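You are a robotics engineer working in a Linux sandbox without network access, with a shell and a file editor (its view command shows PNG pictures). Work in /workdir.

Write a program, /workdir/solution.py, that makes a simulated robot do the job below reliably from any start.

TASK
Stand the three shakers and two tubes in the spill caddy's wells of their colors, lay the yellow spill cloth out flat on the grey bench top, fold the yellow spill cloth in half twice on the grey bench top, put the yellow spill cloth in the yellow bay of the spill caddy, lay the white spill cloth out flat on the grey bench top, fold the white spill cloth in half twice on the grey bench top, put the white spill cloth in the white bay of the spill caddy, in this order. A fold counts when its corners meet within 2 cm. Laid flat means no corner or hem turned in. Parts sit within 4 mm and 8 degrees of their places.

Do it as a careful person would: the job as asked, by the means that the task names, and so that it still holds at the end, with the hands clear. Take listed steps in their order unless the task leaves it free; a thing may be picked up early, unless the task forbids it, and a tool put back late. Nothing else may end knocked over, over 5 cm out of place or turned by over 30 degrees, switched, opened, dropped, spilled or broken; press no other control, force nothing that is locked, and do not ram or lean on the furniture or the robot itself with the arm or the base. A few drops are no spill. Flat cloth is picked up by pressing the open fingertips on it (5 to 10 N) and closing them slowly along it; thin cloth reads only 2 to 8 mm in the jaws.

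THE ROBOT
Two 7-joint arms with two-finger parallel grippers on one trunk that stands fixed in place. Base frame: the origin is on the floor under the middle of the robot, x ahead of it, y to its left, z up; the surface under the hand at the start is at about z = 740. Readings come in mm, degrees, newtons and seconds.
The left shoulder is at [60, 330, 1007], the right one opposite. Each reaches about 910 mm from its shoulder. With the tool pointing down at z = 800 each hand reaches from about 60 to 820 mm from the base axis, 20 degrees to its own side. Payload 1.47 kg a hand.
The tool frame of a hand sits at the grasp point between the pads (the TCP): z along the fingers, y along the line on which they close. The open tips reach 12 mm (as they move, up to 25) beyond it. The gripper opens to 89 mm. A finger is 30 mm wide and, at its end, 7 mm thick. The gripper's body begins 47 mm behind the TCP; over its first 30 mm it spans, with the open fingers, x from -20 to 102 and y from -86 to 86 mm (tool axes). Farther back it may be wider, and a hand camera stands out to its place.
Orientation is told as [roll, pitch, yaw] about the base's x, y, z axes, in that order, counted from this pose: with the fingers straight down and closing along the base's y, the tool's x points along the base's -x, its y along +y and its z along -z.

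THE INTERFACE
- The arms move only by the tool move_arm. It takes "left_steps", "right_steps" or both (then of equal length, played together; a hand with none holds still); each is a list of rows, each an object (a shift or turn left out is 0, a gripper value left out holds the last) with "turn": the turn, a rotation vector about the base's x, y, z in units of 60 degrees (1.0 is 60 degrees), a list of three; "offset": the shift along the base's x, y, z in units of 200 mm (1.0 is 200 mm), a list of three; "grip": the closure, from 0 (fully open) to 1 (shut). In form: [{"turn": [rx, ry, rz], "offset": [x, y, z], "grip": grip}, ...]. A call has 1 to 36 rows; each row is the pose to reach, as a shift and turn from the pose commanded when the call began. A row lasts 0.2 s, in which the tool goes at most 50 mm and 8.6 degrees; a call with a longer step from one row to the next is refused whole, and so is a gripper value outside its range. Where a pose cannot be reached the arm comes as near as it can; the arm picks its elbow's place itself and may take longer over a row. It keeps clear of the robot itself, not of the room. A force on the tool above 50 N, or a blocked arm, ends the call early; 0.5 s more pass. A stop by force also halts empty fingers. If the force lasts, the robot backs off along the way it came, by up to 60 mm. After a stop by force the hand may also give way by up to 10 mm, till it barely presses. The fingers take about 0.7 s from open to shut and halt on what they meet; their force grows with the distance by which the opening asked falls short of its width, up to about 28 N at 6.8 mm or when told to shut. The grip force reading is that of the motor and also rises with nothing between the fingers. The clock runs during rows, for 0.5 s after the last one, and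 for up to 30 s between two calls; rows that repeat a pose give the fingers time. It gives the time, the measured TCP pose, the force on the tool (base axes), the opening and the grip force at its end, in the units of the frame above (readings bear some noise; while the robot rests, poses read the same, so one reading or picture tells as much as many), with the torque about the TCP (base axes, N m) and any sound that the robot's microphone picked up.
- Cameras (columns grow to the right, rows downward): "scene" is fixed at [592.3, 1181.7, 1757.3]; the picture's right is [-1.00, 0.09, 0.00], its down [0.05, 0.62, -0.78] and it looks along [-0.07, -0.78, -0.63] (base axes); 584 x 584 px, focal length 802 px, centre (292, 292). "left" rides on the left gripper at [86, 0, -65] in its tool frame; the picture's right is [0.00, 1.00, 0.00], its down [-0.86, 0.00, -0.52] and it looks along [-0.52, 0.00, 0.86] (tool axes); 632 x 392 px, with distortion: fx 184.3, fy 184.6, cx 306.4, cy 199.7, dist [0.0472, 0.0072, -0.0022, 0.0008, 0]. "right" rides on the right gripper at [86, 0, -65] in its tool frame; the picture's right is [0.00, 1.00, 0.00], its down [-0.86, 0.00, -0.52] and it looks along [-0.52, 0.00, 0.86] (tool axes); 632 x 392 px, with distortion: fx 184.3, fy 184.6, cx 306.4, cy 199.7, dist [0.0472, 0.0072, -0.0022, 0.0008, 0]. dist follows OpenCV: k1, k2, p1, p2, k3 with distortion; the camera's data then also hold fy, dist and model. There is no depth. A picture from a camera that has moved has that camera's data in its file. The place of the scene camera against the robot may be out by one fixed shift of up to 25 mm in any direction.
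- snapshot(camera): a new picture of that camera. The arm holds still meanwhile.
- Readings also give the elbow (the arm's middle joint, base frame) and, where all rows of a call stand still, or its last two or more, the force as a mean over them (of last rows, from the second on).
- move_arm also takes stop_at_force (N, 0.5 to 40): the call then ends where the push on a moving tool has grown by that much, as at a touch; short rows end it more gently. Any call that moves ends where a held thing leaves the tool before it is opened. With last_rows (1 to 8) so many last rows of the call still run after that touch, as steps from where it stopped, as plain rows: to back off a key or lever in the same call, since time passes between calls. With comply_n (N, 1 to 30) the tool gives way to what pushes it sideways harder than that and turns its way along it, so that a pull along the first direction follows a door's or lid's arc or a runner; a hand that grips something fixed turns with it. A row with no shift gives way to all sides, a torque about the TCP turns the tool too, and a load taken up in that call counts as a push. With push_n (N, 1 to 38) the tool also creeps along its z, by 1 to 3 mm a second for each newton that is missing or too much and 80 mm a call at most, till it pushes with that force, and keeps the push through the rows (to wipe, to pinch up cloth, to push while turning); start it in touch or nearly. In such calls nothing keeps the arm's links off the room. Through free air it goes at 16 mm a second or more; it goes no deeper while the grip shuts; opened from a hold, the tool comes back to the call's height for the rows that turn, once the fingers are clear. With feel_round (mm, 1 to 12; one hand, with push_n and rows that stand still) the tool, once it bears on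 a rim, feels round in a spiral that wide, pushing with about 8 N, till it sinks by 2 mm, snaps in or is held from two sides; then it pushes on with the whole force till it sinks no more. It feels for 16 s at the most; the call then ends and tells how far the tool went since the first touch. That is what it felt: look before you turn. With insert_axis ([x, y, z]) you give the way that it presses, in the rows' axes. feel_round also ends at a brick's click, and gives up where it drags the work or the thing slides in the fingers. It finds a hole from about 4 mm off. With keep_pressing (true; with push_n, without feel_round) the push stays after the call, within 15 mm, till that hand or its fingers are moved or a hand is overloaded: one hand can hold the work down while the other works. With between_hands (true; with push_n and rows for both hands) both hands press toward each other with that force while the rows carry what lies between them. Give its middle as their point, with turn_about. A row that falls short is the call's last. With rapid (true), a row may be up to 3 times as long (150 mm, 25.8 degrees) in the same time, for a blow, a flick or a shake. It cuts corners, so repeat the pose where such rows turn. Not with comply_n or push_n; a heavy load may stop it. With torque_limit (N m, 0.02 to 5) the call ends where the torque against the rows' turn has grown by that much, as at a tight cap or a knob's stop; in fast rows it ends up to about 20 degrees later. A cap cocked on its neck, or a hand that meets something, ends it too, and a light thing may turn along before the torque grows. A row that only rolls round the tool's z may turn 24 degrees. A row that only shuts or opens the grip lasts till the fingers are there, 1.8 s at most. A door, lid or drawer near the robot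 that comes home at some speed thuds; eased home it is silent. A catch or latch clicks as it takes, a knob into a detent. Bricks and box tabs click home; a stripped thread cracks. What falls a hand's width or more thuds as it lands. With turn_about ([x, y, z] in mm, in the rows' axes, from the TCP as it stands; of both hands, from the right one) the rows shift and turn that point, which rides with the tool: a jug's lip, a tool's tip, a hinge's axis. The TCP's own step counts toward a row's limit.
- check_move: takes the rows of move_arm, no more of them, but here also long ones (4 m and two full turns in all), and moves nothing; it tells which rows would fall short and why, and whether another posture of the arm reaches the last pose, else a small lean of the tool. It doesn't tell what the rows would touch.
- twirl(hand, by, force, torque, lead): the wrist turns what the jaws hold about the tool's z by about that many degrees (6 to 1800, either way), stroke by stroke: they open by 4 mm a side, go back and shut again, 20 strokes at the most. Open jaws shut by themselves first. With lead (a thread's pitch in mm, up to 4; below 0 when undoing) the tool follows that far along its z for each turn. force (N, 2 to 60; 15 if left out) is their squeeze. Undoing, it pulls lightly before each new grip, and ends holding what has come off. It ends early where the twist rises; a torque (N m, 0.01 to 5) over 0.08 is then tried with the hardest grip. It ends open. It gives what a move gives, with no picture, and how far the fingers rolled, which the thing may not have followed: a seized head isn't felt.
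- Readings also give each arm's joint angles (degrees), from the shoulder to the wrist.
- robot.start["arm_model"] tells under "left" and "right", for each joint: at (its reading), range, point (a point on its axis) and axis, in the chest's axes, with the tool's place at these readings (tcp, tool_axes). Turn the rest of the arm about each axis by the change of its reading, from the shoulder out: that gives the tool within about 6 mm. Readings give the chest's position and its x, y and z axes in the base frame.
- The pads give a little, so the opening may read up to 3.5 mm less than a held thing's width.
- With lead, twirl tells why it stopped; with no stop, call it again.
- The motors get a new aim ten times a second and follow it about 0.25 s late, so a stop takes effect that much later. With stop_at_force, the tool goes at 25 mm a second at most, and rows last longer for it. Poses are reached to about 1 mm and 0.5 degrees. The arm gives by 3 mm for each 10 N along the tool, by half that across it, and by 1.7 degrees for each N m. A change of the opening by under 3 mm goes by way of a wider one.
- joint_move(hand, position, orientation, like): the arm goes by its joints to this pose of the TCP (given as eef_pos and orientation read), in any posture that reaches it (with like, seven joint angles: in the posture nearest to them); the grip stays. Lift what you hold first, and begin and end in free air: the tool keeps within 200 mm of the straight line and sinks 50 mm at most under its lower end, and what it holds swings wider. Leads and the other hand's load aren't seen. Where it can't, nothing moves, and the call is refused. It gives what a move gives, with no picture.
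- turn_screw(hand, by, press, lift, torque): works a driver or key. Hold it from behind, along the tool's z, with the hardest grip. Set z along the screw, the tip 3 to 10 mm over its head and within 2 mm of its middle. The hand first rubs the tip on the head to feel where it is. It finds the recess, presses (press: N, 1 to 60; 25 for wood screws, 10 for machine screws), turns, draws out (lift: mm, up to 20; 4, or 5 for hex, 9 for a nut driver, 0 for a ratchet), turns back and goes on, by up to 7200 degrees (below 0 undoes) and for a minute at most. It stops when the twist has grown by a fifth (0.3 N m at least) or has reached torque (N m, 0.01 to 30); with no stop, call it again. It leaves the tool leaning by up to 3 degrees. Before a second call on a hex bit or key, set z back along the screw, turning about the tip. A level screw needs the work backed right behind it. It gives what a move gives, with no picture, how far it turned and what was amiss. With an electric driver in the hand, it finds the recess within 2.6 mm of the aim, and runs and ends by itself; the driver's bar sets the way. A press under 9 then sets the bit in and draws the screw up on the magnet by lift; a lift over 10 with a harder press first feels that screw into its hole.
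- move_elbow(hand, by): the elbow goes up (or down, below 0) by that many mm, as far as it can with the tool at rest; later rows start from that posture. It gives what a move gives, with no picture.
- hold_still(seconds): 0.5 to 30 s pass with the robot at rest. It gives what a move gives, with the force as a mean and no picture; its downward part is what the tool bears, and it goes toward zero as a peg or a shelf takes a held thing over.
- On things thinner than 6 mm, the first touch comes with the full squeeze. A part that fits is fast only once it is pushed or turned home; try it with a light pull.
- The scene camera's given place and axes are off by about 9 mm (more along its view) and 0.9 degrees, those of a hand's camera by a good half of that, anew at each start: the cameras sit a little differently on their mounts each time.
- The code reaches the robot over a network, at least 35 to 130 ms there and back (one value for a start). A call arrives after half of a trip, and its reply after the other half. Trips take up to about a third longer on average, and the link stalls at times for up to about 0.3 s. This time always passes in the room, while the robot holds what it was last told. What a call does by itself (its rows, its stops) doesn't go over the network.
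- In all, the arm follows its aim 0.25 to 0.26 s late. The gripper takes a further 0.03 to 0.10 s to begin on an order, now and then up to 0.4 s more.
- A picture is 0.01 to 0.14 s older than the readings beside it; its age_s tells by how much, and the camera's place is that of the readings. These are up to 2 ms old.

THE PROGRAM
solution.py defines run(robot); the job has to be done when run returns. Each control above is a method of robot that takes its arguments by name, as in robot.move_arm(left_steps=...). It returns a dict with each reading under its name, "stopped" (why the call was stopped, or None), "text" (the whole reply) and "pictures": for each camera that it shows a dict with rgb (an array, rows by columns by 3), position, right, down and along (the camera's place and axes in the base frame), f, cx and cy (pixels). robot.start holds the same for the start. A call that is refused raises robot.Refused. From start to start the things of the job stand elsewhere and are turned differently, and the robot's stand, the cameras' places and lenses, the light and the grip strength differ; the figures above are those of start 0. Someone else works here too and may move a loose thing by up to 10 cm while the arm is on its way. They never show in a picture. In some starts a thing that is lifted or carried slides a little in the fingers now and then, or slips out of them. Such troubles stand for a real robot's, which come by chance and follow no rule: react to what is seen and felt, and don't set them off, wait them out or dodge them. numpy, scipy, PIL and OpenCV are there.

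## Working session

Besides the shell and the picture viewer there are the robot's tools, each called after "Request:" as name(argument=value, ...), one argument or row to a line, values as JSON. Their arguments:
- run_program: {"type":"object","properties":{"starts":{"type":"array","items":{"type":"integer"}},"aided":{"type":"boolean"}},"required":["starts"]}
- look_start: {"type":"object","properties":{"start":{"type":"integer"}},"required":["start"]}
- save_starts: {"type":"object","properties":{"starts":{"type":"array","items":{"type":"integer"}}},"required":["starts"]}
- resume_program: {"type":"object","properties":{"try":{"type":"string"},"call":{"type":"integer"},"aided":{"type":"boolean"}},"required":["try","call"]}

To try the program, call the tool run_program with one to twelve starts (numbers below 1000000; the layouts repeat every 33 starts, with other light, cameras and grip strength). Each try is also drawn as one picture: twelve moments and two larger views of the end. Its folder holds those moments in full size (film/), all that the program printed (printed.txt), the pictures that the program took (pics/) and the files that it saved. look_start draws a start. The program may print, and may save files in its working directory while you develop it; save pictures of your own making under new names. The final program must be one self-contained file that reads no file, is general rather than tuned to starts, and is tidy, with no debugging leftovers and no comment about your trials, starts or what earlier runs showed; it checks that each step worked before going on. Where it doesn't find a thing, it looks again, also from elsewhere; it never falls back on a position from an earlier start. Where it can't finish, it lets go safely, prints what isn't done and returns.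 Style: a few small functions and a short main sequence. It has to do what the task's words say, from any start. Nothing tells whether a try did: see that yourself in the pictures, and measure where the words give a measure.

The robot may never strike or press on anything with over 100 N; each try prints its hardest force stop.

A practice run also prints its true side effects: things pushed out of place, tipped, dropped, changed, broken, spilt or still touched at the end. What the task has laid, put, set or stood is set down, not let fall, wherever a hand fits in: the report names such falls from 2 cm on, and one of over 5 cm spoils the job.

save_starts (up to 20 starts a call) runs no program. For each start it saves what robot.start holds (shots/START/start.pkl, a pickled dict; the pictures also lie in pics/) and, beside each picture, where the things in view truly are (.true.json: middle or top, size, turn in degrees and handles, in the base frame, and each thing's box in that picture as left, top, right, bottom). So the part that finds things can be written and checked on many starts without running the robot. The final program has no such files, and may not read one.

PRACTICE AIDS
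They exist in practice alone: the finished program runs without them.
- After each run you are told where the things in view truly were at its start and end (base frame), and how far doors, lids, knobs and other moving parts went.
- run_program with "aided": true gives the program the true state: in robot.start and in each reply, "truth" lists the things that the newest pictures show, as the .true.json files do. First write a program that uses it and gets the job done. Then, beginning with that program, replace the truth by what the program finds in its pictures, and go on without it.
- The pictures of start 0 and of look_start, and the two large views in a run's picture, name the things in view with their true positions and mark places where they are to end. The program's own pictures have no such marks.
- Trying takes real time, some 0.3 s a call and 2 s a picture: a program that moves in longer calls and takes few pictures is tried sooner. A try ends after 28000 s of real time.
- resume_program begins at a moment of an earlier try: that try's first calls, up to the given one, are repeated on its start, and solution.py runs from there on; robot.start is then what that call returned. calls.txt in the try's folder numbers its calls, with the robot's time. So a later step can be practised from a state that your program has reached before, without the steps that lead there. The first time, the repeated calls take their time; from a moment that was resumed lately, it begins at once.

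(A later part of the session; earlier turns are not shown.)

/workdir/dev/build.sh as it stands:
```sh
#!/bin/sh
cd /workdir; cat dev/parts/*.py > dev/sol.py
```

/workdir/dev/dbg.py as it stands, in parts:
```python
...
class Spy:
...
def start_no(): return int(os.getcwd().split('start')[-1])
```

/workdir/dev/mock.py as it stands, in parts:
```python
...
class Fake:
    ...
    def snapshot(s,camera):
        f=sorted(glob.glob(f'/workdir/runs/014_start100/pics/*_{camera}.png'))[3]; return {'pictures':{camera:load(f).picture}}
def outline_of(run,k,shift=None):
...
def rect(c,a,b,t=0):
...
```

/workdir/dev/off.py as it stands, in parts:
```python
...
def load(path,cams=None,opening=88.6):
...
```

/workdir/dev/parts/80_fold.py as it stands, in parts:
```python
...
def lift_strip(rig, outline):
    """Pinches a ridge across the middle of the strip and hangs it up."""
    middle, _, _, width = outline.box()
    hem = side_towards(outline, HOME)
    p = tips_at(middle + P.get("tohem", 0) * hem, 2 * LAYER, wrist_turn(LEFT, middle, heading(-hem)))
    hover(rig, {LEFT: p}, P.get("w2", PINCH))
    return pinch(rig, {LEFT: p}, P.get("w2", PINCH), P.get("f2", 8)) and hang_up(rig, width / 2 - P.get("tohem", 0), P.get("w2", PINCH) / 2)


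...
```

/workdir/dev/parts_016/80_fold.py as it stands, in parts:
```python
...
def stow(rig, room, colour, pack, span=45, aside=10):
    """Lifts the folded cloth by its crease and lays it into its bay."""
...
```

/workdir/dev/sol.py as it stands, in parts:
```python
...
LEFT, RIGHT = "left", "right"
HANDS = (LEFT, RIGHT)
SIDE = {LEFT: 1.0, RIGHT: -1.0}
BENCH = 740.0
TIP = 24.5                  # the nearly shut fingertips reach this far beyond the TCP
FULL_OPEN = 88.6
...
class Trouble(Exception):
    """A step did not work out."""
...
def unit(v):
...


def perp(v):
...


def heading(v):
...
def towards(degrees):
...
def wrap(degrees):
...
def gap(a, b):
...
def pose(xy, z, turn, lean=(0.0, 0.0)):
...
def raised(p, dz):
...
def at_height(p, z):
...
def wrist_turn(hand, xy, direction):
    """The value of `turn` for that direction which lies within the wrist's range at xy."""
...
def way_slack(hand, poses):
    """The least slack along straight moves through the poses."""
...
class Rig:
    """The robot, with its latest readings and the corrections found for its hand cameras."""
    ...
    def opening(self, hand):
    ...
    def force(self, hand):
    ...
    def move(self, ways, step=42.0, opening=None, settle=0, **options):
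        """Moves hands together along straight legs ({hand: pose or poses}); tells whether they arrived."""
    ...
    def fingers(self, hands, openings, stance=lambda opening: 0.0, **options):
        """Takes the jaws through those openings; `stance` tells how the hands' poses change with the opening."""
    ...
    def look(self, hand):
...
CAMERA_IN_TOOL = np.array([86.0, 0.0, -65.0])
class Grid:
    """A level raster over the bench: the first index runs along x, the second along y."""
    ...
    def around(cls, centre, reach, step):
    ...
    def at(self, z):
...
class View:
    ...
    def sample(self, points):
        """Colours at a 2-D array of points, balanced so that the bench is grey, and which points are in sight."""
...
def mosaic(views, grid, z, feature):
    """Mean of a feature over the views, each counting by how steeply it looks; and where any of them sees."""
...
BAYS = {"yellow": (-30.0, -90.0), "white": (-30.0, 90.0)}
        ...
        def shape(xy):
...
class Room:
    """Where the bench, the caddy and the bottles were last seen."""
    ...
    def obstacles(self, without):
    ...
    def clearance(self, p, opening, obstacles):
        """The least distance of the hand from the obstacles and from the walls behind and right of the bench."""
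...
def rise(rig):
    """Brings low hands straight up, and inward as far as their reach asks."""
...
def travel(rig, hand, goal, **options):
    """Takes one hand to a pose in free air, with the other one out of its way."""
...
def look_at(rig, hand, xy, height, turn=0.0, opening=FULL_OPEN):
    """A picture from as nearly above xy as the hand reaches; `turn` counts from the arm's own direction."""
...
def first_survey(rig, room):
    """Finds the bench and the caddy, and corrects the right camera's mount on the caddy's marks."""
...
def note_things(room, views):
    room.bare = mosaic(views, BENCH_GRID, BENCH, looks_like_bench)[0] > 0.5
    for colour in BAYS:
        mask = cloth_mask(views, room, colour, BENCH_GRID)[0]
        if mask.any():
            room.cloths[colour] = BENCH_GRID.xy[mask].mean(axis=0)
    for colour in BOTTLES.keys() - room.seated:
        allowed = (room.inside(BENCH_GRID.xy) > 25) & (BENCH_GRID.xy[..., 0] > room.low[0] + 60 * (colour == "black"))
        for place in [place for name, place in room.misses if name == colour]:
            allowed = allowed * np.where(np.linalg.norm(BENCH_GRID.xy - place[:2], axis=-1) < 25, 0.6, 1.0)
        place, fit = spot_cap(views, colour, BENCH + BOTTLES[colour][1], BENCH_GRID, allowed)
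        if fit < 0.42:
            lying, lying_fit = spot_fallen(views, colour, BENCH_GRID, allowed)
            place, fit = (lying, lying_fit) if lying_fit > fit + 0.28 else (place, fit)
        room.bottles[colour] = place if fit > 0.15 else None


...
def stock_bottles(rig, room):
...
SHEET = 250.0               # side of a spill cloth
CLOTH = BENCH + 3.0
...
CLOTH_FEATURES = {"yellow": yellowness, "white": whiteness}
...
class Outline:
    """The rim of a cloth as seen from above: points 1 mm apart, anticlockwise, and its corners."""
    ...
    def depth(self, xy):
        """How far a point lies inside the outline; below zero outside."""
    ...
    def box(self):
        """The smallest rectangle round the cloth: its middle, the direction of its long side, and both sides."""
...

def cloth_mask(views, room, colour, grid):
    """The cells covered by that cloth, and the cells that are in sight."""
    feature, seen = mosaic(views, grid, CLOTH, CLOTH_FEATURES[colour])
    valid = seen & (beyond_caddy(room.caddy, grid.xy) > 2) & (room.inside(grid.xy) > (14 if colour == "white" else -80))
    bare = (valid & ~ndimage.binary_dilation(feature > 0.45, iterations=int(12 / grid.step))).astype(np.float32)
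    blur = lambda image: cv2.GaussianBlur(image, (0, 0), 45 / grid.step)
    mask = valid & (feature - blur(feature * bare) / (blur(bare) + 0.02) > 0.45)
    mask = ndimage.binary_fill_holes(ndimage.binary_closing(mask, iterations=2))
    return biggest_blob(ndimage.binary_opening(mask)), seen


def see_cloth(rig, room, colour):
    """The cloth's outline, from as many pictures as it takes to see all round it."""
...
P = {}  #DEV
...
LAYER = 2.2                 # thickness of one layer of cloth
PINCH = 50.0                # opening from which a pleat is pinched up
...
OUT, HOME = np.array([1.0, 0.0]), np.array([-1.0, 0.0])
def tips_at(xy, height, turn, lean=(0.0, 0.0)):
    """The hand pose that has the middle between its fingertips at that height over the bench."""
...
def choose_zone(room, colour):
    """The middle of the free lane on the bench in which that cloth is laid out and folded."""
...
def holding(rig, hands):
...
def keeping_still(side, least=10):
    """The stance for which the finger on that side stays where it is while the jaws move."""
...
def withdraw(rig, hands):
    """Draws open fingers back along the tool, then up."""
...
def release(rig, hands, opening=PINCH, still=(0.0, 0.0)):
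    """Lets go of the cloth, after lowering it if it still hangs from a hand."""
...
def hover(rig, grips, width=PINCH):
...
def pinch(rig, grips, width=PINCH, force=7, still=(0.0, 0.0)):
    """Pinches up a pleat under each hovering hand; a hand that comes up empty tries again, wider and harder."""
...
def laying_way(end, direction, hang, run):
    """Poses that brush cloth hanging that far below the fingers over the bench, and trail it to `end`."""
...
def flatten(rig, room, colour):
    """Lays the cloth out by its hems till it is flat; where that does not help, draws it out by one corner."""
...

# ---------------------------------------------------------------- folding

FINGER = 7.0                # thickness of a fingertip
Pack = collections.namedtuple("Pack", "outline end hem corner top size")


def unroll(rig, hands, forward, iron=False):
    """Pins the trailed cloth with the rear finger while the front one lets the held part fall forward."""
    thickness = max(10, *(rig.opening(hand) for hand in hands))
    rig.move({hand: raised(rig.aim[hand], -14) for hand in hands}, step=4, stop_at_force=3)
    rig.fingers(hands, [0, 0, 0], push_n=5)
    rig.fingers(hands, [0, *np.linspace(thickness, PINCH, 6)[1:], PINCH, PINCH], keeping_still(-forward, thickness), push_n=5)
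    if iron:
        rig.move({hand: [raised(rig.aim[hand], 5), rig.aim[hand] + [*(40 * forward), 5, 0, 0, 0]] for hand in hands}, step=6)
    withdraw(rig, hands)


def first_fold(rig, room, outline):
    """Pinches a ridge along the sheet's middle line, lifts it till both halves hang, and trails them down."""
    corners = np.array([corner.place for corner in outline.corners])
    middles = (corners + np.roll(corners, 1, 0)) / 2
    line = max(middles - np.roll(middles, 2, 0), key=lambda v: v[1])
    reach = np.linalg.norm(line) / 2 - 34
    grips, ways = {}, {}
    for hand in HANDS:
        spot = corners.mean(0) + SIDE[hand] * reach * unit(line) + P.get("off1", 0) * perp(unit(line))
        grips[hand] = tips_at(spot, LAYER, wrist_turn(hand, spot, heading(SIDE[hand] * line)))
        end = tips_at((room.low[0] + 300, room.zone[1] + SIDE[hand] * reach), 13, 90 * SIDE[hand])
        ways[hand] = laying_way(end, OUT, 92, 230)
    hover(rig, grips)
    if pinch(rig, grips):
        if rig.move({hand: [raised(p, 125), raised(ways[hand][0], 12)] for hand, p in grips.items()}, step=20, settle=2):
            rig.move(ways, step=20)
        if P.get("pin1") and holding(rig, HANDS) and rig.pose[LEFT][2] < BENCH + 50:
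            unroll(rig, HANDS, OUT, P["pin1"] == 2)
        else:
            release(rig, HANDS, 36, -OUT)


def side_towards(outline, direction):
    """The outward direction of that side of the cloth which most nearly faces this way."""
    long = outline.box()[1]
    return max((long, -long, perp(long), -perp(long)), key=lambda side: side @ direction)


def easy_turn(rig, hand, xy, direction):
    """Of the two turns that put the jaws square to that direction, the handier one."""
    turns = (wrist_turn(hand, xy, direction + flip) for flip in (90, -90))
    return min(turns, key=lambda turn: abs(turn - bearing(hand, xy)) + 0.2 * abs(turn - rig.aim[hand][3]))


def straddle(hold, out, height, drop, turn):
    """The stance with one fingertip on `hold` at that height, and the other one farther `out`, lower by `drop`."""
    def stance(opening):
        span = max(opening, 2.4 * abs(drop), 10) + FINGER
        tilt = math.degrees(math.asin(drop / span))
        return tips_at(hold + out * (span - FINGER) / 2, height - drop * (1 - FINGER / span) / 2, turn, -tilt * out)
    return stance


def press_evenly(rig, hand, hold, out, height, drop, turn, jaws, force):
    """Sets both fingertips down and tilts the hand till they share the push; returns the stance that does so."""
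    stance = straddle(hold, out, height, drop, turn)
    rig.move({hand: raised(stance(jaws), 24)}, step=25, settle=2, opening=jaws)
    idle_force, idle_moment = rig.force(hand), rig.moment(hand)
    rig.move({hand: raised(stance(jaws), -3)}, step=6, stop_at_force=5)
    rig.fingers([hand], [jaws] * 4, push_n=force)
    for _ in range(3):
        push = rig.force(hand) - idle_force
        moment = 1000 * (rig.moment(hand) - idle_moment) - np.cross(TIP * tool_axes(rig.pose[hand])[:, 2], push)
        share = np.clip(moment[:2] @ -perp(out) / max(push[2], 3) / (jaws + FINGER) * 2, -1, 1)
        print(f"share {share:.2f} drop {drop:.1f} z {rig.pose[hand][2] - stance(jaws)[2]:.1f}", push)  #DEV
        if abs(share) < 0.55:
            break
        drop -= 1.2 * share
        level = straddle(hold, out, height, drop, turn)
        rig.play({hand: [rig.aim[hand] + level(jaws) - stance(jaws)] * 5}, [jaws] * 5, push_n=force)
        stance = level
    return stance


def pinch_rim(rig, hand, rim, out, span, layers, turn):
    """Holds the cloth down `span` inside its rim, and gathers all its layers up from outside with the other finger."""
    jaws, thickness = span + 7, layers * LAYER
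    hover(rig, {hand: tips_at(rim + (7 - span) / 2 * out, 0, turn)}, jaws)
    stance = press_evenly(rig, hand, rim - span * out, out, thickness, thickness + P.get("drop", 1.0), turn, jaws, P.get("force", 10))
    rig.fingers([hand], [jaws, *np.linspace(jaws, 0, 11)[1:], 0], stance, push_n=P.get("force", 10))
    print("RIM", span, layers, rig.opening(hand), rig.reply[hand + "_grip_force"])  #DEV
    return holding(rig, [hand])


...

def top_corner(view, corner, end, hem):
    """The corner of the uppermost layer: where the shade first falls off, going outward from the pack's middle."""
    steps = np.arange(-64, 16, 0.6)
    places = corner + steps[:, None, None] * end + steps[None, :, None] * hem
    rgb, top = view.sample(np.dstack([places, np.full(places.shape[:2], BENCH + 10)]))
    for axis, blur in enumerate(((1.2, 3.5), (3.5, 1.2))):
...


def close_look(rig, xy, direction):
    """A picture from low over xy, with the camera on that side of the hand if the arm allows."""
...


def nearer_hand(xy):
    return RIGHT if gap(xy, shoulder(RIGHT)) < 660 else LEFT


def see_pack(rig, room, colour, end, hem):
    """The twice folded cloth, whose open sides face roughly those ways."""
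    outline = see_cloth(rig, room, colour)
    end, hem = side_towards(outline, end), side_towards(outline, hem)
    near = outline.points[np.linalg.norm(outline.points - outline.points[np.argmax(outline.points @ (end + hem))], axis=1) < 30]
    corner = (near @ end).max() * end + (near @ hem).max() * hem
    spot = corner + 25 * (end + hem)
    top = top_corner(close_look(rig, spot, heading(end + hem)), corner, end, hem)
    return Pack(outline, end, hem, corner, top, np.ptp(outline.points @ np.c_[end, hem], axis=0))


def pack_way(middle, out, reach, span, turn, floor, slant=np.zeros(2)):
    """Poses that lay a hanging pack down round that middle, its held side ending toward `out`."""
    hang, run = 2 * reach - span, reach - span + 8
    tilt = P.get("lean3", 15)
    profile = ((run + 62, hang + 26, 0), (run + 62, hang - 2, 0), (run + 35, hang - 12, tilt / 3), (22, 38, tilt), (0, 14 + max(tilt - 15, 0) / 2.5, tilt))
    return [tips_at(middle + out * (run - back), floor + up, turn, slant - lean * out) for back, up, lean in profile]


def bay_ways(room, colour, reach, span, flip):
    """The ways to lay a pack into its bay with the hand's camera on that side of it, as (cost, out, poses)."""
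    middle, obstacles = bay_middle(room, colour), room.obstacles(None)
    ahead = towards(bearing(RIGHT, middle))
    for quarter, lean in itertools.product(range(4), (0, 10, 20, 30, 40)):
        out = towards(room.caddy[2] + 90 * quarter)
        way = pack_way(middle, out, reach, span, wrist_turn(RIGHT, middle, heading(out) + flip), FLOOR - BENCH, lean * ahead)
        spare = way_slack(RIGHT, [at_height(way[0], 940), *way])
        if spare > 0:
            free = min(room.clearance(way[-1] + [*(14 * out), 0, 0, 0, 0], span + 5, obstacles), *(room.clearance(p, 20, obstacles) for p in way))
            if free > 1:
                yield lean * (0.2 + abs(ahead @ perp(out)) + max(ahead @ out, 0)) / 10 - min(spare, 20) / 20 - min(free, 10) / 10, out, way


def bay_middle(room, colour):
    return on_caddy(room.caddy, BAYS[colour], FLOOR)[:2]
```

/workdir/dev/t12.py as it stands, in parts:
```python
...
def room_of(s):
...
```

```bash
cd /workdir; cp -r dev/parts dev/parts_019; python3 - <<'E'
import re
s=open('dev/parts/80_fold.py').read()
def grab(name,src=s):
    m=re.search(r'^def '+name+r'\(.*?(?=^\n\n(?:def |[A-Z#])|\Z)',src,re.S|re.M); return m.group(0).rstrip()+'\n\n\n'
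out='''# ---------------------------------------------------------------- folding

FINGER = 7.0                # thickness of a fingertip
RIGHTWARD = np.array([0.0, -1.0])
Pack = collections.namedtuple("Pack", "outline end hem corner top size")


def unroll(rig, hands, forward, opening=PINCH, iron=5):
    """Pins the trailed cloth with the rear finger, lets the held part fall forward, and strokes it flat."""
    thickness = max(10, *(rig.opening(hand) for hand in hands))
    rig.move({hand: raised(rig.aim[hand], -20) for hand in hands}, step=4, stop_at_force=3)
    rig.fingers(hands, [0, 0, 0], push_n=5)
    rig.fingers(hands, [0, *np.linspace(thickness, opening, 6)[1:], opening, opening], keeping_still(-forward, thickness), push_n=5)
    if iron:
        rig.move({hand: [raised(rig.aim[hand], iron), rig.aim[hand] + [*(40 * forward), iron, 0, 0, 0]] for hand in hands}, step=6)
    withdraw(rig, hands)


def first_fold(rig, room, outline):
    """Pinches a ridge along the sheet's middle line, lifts it till both halves hang, and trails them down."""
    corners = np.array([corner.place for corner in outline.corners])
    middles = (corners + np.roll(corners, 1, 0)) / 2
    line = max(middles - np.roll(middles, 2, 0), key=lambda v: v[1])
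    reach = np.linalg.norm(line) / 2 - 34
    grips, ways = {}, {}
    for hand in HANDS:
        spot = corners.mean(0) + SIDE[hand] * reach * unit(line) + P.get("off1", 0) * perp(unit(line))
        grips[hand] = tips_at(spot, LAYER, wrist_turn(hand, spot, heading(SIDE[hand] * line)))
        end = tips_at((room.low[0] + 300, room.zone[1] + SIDE[hand] * reach), 13, 90 * SIDE[hand])
        ways[hand] = laying_way(end, OUT, 92, 230)
    hover(rig, grips)
    if pinch(rig, grips):
        room.cloths[room.colour] = np.array([room.low[0] + 260, room.zone[1]])
        lift = {hand: [raised(p, 125), raised(ways[hand][0], 12)] for hand, p in grips.items()}
        if rig.move(lift, step=20, settle=2) and rig.move(ways, step=20) and holding(rig, HANDS):
            unroll(rig, HANDS, OUT)
        else:
            release(rig, HANDS, 36, -OUT)


'''
out+=grab('side_towards')+grab('easy_turn')+grab('straddle')+grab('press_evenly')+grab('pinch_rim')
out+='''def outer_corner(points, end, hem):
    """Where the farthest reach of the points one way meets their farthest reach the other way, close to that corner."""
    near = points[np.linalg.norm(points - points[np.argmax(points @ (end + hem))], axis=1) < 30]
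    return (near @ end).max() * end + (near @ hem).max() * hem


def rim_point(outline, inside, out):
    """Where a line from a point inside the outline leaves it."""
    return next(inside + d * out for d in range(400) if outline.depth(inside + d * out) < 0.5)


def free_end(rig, room, colour, guess):
    """The hem corner of the strip's lying end, as the hand that holds the other end sees it; or None."""
    grid = Grid.around(guess + 50 * RIGHTWARD, 150, 1.25)
    view = rig.look(RIGHT)
    mask = cloth_mask([view], room, colour, grid, BENCH + 8)[0]
    corner = outer_corner(Outline(mask, grid).points, RIGHTWARD, HOME) if mask.sum() > 500 else None
    P["free"](view, grid, corner)  #DEV
    return corner


def second_fold(rig, room, colour, outline, span=45, lean=0, short=8, iron=5):
    """Lifts the strip by one end, lays its other half down backward, and brings the held half forward over it.

    The hanging half is free to take up the shift between the layers which the fold brings about.
    """
    end, hem = side_towards(outline, RIGHTWARD), side_towards(outline, HOME)
    rim = rim_point(outline, outer_corner(outline.points, end, hem) - SHEET / 4 * hem - 40 * end, end)
    spot, hang = np.array([room.low[0] + 190, room.zone[1] - 45]), SHEET - span
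    turn = wrist_turn(RIGHT, spot, 180)
    along = lambda base, profile: [tips_at(base + ahead * RIGHTWARD, up, turn, -tilt * RIGHTWARD) for ahead, up, tilt in profile]
    if pinch_rim(rig, RIGHT, rim, end, span, 2, turn + wrap(heading(hem) - 180)):
        room.cloths[colour] = spot - 60 * RIGHTWARD
        lift = [raised(rig.aim[RIGHT], 45), *along(spot, [(40, hang + 20, lean)])]
        back = along(spot, [(25, hang - 12, lean), (-35, hang - 28, lean), (span - 207, 65, lean), (-128, 70, 0), (-105, 64, 0)])
        if rig.move({RIGHT: lift}, step=20, settle=3) and P["own"](rig, RIGHT, "hang") and rig.move({RIGHT: back}, step=14, settle=2):
            corner = free_end(rig, room, colour, spot)
            if corner is not None and gap(corner, spot + SHEET / 4 * HOME) < 45:
                hold = corner - SHEET / 4 * HOME - (span + short - 3) * RIGHTWARD
                print("FREE", corner - spot)  #DEV
                if rig.move({RIGHT: along(hold, [(-32, 52, 0), (-10, 33, 0), (0, 20, 0)])}, step=10, settle=1):
                    P["own"](rig, RIGHT, "end")  #DEV
                    return unroll(rig, [RIGHT], RIGHTWARD, span + 7, iron)
    release(rig, [RIGHT])


'''
out+=grab('top_corner')+grab('close_look')+grab('nearer_hand')
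out+='''def see_pack(rig, room, colour, end, hem):
    """The twice folded cloth, whose open sides face roughly those ways."""
    outline = see_cloth(rig, room, colour)
    end, hem = side_towards(outline, end), side_towards(outline, hem)
    corner = outer_corner(outline.points, end, hem)
    top = top_corner(close_look(rig, corner + 25 * (end + hem), heading(end + hem)), corner, end, hem)
    return Pack(outline, end, hem, corner, top, np.ptp(outline.points @ np.c_[end, hem], axis=0))


def lift_pack(rig, rim, out, reach, span, turn):
    """Takes all four layers by that rim and lifts till they hang; tells whether that worked."""
    if pinch_rim(rig, RIGHT, rim, out, span, 4, turn):
        way = [tips_at(rim - out * (span + back), up, turn) for back, up in ((2, 45), (37, 2 * reach - span + 30))]
        if rig.move({RIGHT: way}, step=14, settle=3):
            P["own"](rig, RIGHT, "hang")  #DEV
            return True
    release(rig, [RIGHT], span + 5, -out)
    return False


def pack_way(middle, out, reach, span, turn, floor, slant=np.zeros(2)):
    """Poses that lay a hanging pack down round that middle, its held side ending toward `out`."""
    hang, run = 2 * reach - span, reach - span + 8
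    tilt = P.get("lean3", 15)
    profile = ((run + 62, hang + 26, 0), (run + 62, hang - 2, 0), (run + 35, hang - 12, tilt / 3), (22, 38, tilt), (0, 14 + 6 * (tilt == 0), tilt))
    return [tips_at(middle + out * (run - back), floor + up, turn, slant - lean * out) for back, up, lean in profile]


def lay_pack(rig, way, out, span):
    if rig.move({RIGHT: way}, step=14) and P.get("lean3") == 0:
        unroll(rig, [RIGHT], out, span + 5, 0)
    else:
        release(rig, [RIGHT], span + 5, -out)


'''
out+=grab('bay_ways')+grab('bay_middle')
out+='''def stow(rig, room, colour, pack, out, across, span=58, aside=10):
    """Lifts the folded cloth by one side and lays it into its bay; returns how far it was turned."""
    middle, reach = pack.outline.box()[0], np.ptp(pack.outline.points @ out) / 2
    rim = rim_point(pack.outline, middle + aside * across, out)
    plans = [(cost, turn, side, way) for flip in (90, -90) for turn in [wrist_turn(RIGHT, rim, heading(out) + flip)]
             if way_slack(RIGHT, [tips_at(rim - out * span / 2, up, turn, -15 * out) for up in (0, 150)]) > -5
             for cost, side, way in bay_ways(room, colour, reach, span, flip)]
    if not plans:
        raise Trouble(f"the {colour} bay is out of reach")
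    _, turn, side, way = min(plans, key=lambda plan: plan[0])
    way = [p + [*(aside * (across @ perp(out)) * perp(side)), 0, 0, 0, 0] for p in way]
    print("bay", turn, side, way[0])  #DEV
    if lift_pack(rig, rim, out, reach, span, turn):
        if rig.move({RIGHT: [at_height(rig.aim[RIGHT], 965), at_height(way[0], 965)]}, step=30, settle=2):
            lay_pack(rig, way, side, span)
        else:
            release(rig, [RIGHT])
    return heading(side) - heading(out)


'''
out=out.replace('room.cloths[room.colour]','room.cloths[colour]').replace('def first_fold(rig, room, outline)','def first_fold(rig, room, colour, outline)')
open('dev/parts/80_fold.py','w').write(out)
s=open('dev/parts/60_outline.py').read()
s=s.replace('def cloth_mask(views, room, colour, grid):','def cloth_mask(views, room, colour, grid, z=CLOTH):').replace('mosaic(views, grid, CLOTH, CLOTH_FEATURES','mosaic(views, grid, z, CLOTH_FEATURES')
open('dev/parts/60_outline.py','w').write(s)
s=open('dev/mock.py').read()
s=s.replace("f=sorted(glob.glob(f'/workdir/runs/014_start100/pics/*_{camera}.png'))[3]; return {'pictures':{camera:load(f).picture}}",
"""p=load(f'/workdir/shots/0/pics/000_{camera}.png').picture; A=s.A[camera]@np.array([[0,-.8558,-.5172],[1,0,0],[0,-.5172,.8558]])
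        p.update(position=s.P[camera]+s.A[camera]@CAMERA_IN_TOOL,right=A[:,0],down=A[:,1],along=A[:,2]); return {'pictures':{camera:p}}""")
open('dev/mock.py','w').write(s)
E
cat > dev/devx.py <<'E'
from sol import *
import glob
def save(im,tag): cv2.imwrite(f's_{len(glob.glob("s_*.png")):02d}_{tag}.png',np.ascontiguousarray(im))
def u8(rgb): return np.clip(rgb,0,255).astype('u1')[...,::-1].copy()
def text(im,t,y=11): cv2.putText(im,t,(2,y),0,.38,(0,0,220),1); return im
def own(rig,hand,tag):
    v=rig.look(hand); save(text(cv2.resize(u8(v.rgb[20:330,96:536]),None,fx=.5,fy=.5,interpolation=cv2.INTER_AREA),tag),'own'+tag); return True
def free(view,grid,corner):
    im=u8(view.sample(grid.at(BENCH+8))[0])
    if corner is not None: cv2.circle(im,tuple(int(v) for v in ((corner-grid.low)/grid.step)[::-1]),2,(255,0,0),-1)
    save(im[::-1,::-1][40:200,:160],'free')
def side(rig,room,corner,face,along,tag,name):
    """rectified low view of the side that faces `face`; the corner is on the right"""
    xy=corner-20*face-12*along; p=pose(xy,BENCH+62,wrist_turn(RIGHT,xy,heading(face)),-45*face)
    if way_slack(RIGHT,[p,at_height(p,860)])<0 or room.clearance(p,FULL_OPEN,room.obstacles(None))<8: save(np.zeros((100,20,3),'u1'),name); return
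    travel(rig,RIGHT,[pose(p,900,p[3],p[4:]/2),at_height(p,840),p],opening=FULL_OPEN); v=rig.look(RIGHT); rig.move({RIGHT:[at_height(p,850),pose(p,900,p[3],p[4:]/2)]})
    a=np.arange(-140,16,.5); h=np.arange(42,-8,-.5); pts=np.dstack([corner+a[None,:,None]*along+0*h[:,None,None],BENCH+h[:,None]+0*a]); rgb=v.sample(pts)[0]
    im=u8(rgb*175/np.percentile(rgb[...,1],95))
    for t in range(-130,11,10): im[-3-3*(t%50==0):,int((t+140)*2)]=(0,0,255)
    save(text(im,tag),name)
def probe(rig,xy,d,floor=0):
    h=RIGHT; p=pose(xy,792+floor,easy_turn(rig,h,xy,d))
    if gap(p,rig.aim[h])>20 or rig.aim[h][2]>805: travel(rig,h,[at_height(rig.aim[h],max(860,rig.aim[h][2])),at_height(p,860),p],opening=0)
    else: rig.move({h:[at_height(rig.aim[h],p[2]),p]},settle=1)
    rig.move({h:at_height(p,760)},step=3,stop_at_force=2)
    rig.fingers([h],[0,0,0],push_n=4); z2,f2=rig.pose[h][2],rig.force(h)[2]
    return z2-TIP-BENCH-floor,f'{z2-TIP-BENCH-floor:.1f}'
P['own']=own; P['free']=free
def record(rig,room,colour,end,hem,tag):
    P['tag']=tag; k=see_pack(rig,room,colour,end,hem); lag=(k.corner-k.top)@np.c_[k.end,k.hem]; rgb,top=P['close']
    im=u8(rgb*150/np.median(rgb[:40,:40,1])); px=lambda p:tuple(int(v) for v in (((p-k.corner)@np.c_[k.end,k.hem]+64)/.6)[::-1])
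    cv2.circle(im,px(k.top),2,(0,0,255),-1); cv2.circle(im,px(k.corner),2,(255,0,0),-1); im=im.transpose(1,0,2)[34:].copy()
    save(text(im,f'{k.size[0]:.0f}x{k.size[1]:.0f} {lag[0]:.0f},{lag[1]:.0f}'),'pack'); i=len(glob.glob('s_*.png'))-1
    side(rig,room,k.corner,k.hem,k.end,tag,'sideH'); side(rig,room,k.corner,k.end,k.hem,'','sideE'); t=touch(rig,k)
    print('PACK',i,colour,tag,f'size {k.size[0]:.0f} {k.size[1]:.0f} lag {lag[0]:.0f} {lag[1]:.0f} corner',k.corner-room.zone,f'{heading(k.hem):.0f}',t); return k
def touch(rig,k):
    diag=unit(k.end+k.hem); out=[]
    for d in (14,22):
        h,t=probe(rig,k.corner+diag*(7-d),heading(diag)); out.append(f'{d}:{t}')
        if h>8.5: break
    rise(rig); return ' '.join(out)
def bay_view(rig,room,colour,end,hem,tag):
    rise(rig); c=bay_middle(room,colour); w=look_at(rig,RIGHT,c+70*(end+hem),940,0); a=np.arange(-95,95,.8)
    xy=c+a[None,:,None]*end+a[:,None,None]*hem; rgb=w.sample(np.dstack([xy,np.full(xy.shape[:2],754.)]))[0]; save(text(u8(rgb*175/np.percentile(rgb[...,1],90)),tag),'bay')
E
cat > solution.py <<'E'
import sys; sys.path.insert(0,'/workdir/dev')
from sol import *
from dbg import *
from devx import *
END=ENDTIME
def turned(v,a): return towards(heading(v)+a)
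def carry(n,k):
    side=('crease','end','crease')[n%3]; P['lean3']=(0,15)[n//3%2]; span=58
    out,across={'crease':(-k.hem,k.end),'end':(k.end,k.hem)}[side]
    return out,across,span,f"{side}{span} l{P['lean3']}"
def cycle(rig,room,colour,n,ci):
    o=flatten(rig,room,colour); print('FLAT')
    first_fold(rig,room,colour,o); P['tag']='fold1'; o=see_cloth(rig,room,colour); m,_,L,W=o.box()
    if not (240<L<266 and W<140): print('BADFOLD1'); return False
    e,h=side_towards(o,RIGHTWARD),side_towards(o,HOME); side(rig,room,outer_corner(o.points,e,h),e,h,f'{L:.0f}x{W:.0f}','strip')
    v=dict(span=(45,54)[n%2],lean=(0,25)[n//2%2],iron=(0,5,9)[(n//4+ci)%3]); tag='Z '+' '.join(f'{a[0]}{b}' for a,b in v.items()); print('TRY',tag)
    second_fold(rig,room,colour,o,**v); k=record(rig,room,colour,RIGHTWARD,HOME,tag)
    if max(k.size)>170: print('SPREAD'); return False
    out,across,span,tag=carry(n+ci,k); mid=k.outline.box()[0]; reach=np.ptp(k.outline.points@out)/2; rim=rim_point(k.outline,mid+10*across,out); turn=easy_turn(rig,RIGHT,rim,heading(out))
    if lift_pack(rig,rim,out,reach,span,turn): lay_pack(rig,pack_way(mid+10*across,out,reach,span,turn,0),out,span)
    k=record(rig,room,colour,k.end,k.hem,tag)
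    out,across,span,tag=carry(n+ci+4,k); a=stow(rig,room,colour,k,out,across,span); bay_view(rig,room,colour,turned(k.end,a),turned(k.hem,a),tag); return True
def run(robot):
    np.set_printoptions(precision=1,suppress=True,linewidth=250)
    if time.time()>END: return
    s=Spy(robot); s.stop=END; rig=Rig(s); room=Room(); n=start_no()
    try:
        first_survey(rig,room)
        print('bench',room.low,room.high,'caddy',room.caddy,'mount',rig.mount[RIGHT])
        stock_bottles(rig,room); print('BOTTLES DONE')
        for ci,colour in enumerate(BAYS):
            choose_zone(room,colour); print('zone',room.zone); P['tag']='first'
            while not cycle(rig,room,colour,n,ci): rise(rig)
        print('DONE')
    except Exception: print(traceback.format_exc())
E
sed -i "s/ENDTIME/$(( $(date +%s) + 2700 ))/" solution.py; sh dev/build.sh
cat > dev/t17.py <<'E'
from mock import *
import tempfile,io,contextlib,sol; os.chdir(tempfile.mkdtemp()); np.set_printoptions(precision=0,suppress=True,linewidth=200)
sys.path.insert(0,'/workdir'); import solution as S
def fake_see(rig,room,colour):
    t=P.get('tag'); sol.look_at(rig,RIGHT,room.zone,1120)
    return rect(room.zone,249,249,4) if t in('first','undo') else rect(np.array([room.low[0]+260,room.zone[1]]),128,254,2) if t in ('fold1','shear') else rect(room.zone+[-10,20],128,131,3)
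sol.see_cloth=S.see_cloth=fake_see
real=sol.top_corner
def tc(v,c,e,h): real(v,c,e,h); return c-20*e-4*h
sol.top_corner=devx.top_corner=tc
realf=sol.free_end
def fe(rig,room,colour,guess): realf(rig,room,colour,guess); return guess+62*HOME
sol.free_end=fe
for s in (28,23,10,5,12,9,17,19):
  for ci,col in enumerate(BAYS):
    r=room_of(s); choose_zone(r,col); f=Fake(); rig=Rig(f)
    with contextlib.redirect_stdout(io.StringIO()) as o:
        P['tag']='first'; k=S.cycle(rig,r,col,s,ci)
    print(s,col,k,r.zone,f.n,len(f.low),min([w for w in f.low if w[0]==RIGHT],key=lambda w:w[2],default=0),min([w for w in f.low if w[0]==LEFT],key=lambda w:w[2],default=0),[l for l in o.getvalue().split('\n') if l.startswith(('bay','NO'))])
E
cd dev; python3 t17.py
```

```text
28 yellow True [404. 132.] 75 5 ('right', array([466.,  37., 764., 182.,  -1.,  16.]), 0) 0 ['bay 93.01240372657776 [ 0. -1.] [ 703. -168.  865.    7.    0.    0.]']
28 white True [404. 146.] 77 0 0 0 ['bay 93.01240372657776 [-1. -0.] [ 603. -233.  865.  -83.    0.    0.]']
23 yellow True [454.  20.] 77 40 ('right', array([516., -66., 764., 182.,  -1.,  16.]), -28) 0 ['bay 93.01240372657776 [-0. -1.] [ 720. -415.  865.   -0.    0.    0.]']
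23 white True [454.  20.] 77 40 ('right', array([516., -66., 764., 182.,  -1.,  16.]), -28) 0 ['bay 3.0124037265777375 [-0. -1.] [ 540. -415.  868.   -0.    0.    0.]']
10 yellow True [404.  18.] 74 31 ('right', array([466., -77., 764., 182.,  -1.,  16.]), -31) 0 ['bay 93.01240372657776 [1. 0.] [ 456. -374.  865.  100.    0.    0.]']
10 white True [404.  20.] 71 31 ('right', array([466., -75., 764., 182.,  -1.,  16.]), -30) 0 ['bay -86.98759627342226 [-0.  1.] [ 713. -380.  865.   10.    0.    0.]']
5 yellow True [404.  54.] 75 10 ('right', array([466., -32., 764., 182.,  -1.,  16.]), -19) 0 ['bay 93.01240372657776 [-1.  0.] [ 732. -361.  865.  -98.    0.    0.]']
5 white True [404.  54.] 73 10 ('right', array([466., -32., 764., 182.,  -1.,  16.]), -19) 0 ['bay 3.012403726577759 [-0. -1.] [ 490. -274.  868.   -8.    0.    0.]']
12 yellow True [404. -32.] 77 31 ('right', array([ 466., -127.,  764.,  182.,   -1.,   16.]), -44) 0 ['bay 3.0124011039733958 [-1. -1.] [ 630. -509.  868.  -57.    0.    0.]']
12 white True [404.  20.] 72 14 ('right', array([466., -75., 764., 182.,  -1.,  16.]), -30) 0 ['bay -86.98759627342226 [1. 1.] [ 384. -690.  865.  -57.    0.    0.]']
9 yellow True [404. 110.] 75 6 ('right', array([466.,  24., 764., 182.,  -1.,  16.]), -4) 0 ['bay 3.0124037265777304 [-1.  0.] [ 446. -325.  868. -111.    0.    0.]']
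9 white True [404. 180.] 75 0 0 0 ['bay 93.01239323616028 [0. 1.] [ 436. -205.  865.  159.    0.    0.]']
17 yellow True [454.  42.] 72 12 ('right', array([516., -44., 764., 182.,  -1.,  16.]), -22) 0 ['bay 93.01239848136902 [ 0. -1.] [ 630. -214.  865.    1.    0.    0.]']
17 white True [454.  42.] 74 13 ('right', array([516., -44., 764., 182.,  -1.,  16.]), -22) 0 ['bay 3.0123984813690043 [1. 0.] [ 581. -467.  868.   91.    0.    0.]']
19 yellow True [454.  90.] 74 17 ('right', array([516.,   4., 764., 182.,  -1.,  16.]), -10) 0 ['bay 93.01240372657776 [-0. -1.] [ 662. -213.  865.  -20.    0.    0.]']
19 white True [454.  90.] 77 17 ('right', array([516.,   4., 764., 182.,  -1.,  16.]), -10) 0 ['bay 93.01240372657776 [-0. -1.] [ 600. -382.  865.  -20.    0.    0.]']
```

```bash
cd /workdir; python3 - <<'E'
s=open('dev/parts/80_fold.py').read()
s=s.replace("""    turn = wrist_turn(RIGHT, spot, 180)
    along = lambda base, profile: [tips_at(base + ahead * RIGHTWARD, up, turn, -tilt""","""    along = lambda base, profile: [tips_at(base + ahead * RIGHTWARD, up, 0, -tilt""")
s=s.replace("turn + wrap(heading(hem) - 180)","heading(-hem)").replace("(-128, 70, 0), (-105, 64, 0)]","(-125, 68, 0)]").replace("[(-32, 52, 0), (-10, 33, 0), (0, 20, 0)]","[(-48, 60, 0), (-24, 46, 0), (-8, 31, 0), (0, 20, 0)]")
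open('dev/parts/80_fold.py','w').write(s)
E
sh dev/build.sh; cd dev; python3 t17.py | cut -c1-130; cd ..; sed -i "s/^END=.*/END=$(( $(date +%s) + 2700 ))/" solution.py; cp solution.py dev/lab020.py
```

```text
28 yellow True [404. 132.] 73 0 0 0 ['bay 93.01240372657776 [ 0. -1.] [ 703. -168.  865.    7.    0.    0.]']
28 white True [404. 146.] 75 0 0 0 ['bay 93.01240372657776 [-1. -0.] [ 603. -233.  865.  -83.    0.    0.]']
23 yellow True [454.  20.] 73 0 0 0 ['bay 93.01240372657776 [-0. -1.] [ 720. -415.  865.   -0.    0.    0.]']
23 white True [454.  20.] 73 0 0 0 ['bay 3.0124037265777375 [-0. -1.] [ 540. -415.  868.   -0.    0.    0.]']
10 yellow True [404.  18.] 72 0 0 0 ['bay 93.01240372657776 [1. 0.] [ 456. -374.  865.  100.    0.    0.]']
10 white True [404.  20.] 69 0 0 0 ['bay -86.98759627342226 [-0.  1.] [ 713. -380.  865.   10.    0.    0.]']
5 yellow True [404.  54.] 73 0 0 0 ['bay 93.01240372657776 [-1.  0.] [ 732. -361.  865.  -98.    0.    0.]']
5 white True [404.  54.] 71 0 0 0 ['bay 3.012403726577759 [-0. -1.] [ 490. -274.  868.   -8.    0.    0.]']
12 yellow True [404. -32.] 73 0 0 0 ['bay 3.0124011039733958 [-1. -1.] [ 630. -509.  868.  -57.    0.    0.]']
12 white True [404.  20.] 70 0 0 0 ['bay -86.98759627342226 [1. 1.] [ 384. -690.  865.  -57.    0.    0.]']
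9 yellow True [404. 110.] 73 0 0 0 ['bay 3.0124037265777304 [-1.  0.] [ 446. -325.  868. -111.    0.    0.]']
9 white True [404. 180.] 73 0 0 0 ['bay 93.01239323616028 [0. 1.] [ 436. -205.  865.  159.    0.    0.]']
17 yellow True [454.  42.] 70 0 0 0 ['bay 93.01239848136902 [ 0. -1.] [ 630. -214.  865.    1.    0.    0.]']
17 white True [454.  42.] 72 1 ('right', array([ 703., -465.,  826.,   91.,  -15.,   -0.]), -5) 0 ['bay 3.0123984813690043 [1. 0.]
19 yellow True [454.  90.] 72 0 0 0 ['bay 93.01240372657776 [-0. -1.] [ 662. -213.  865.  -20.    0.    0.]']
19 white True [454.  90.] 75 0 0 0 ['bay 93.01240372657776 [-0. -1.] [ 600. -382.  865.  -20.    0.    0.]']
```

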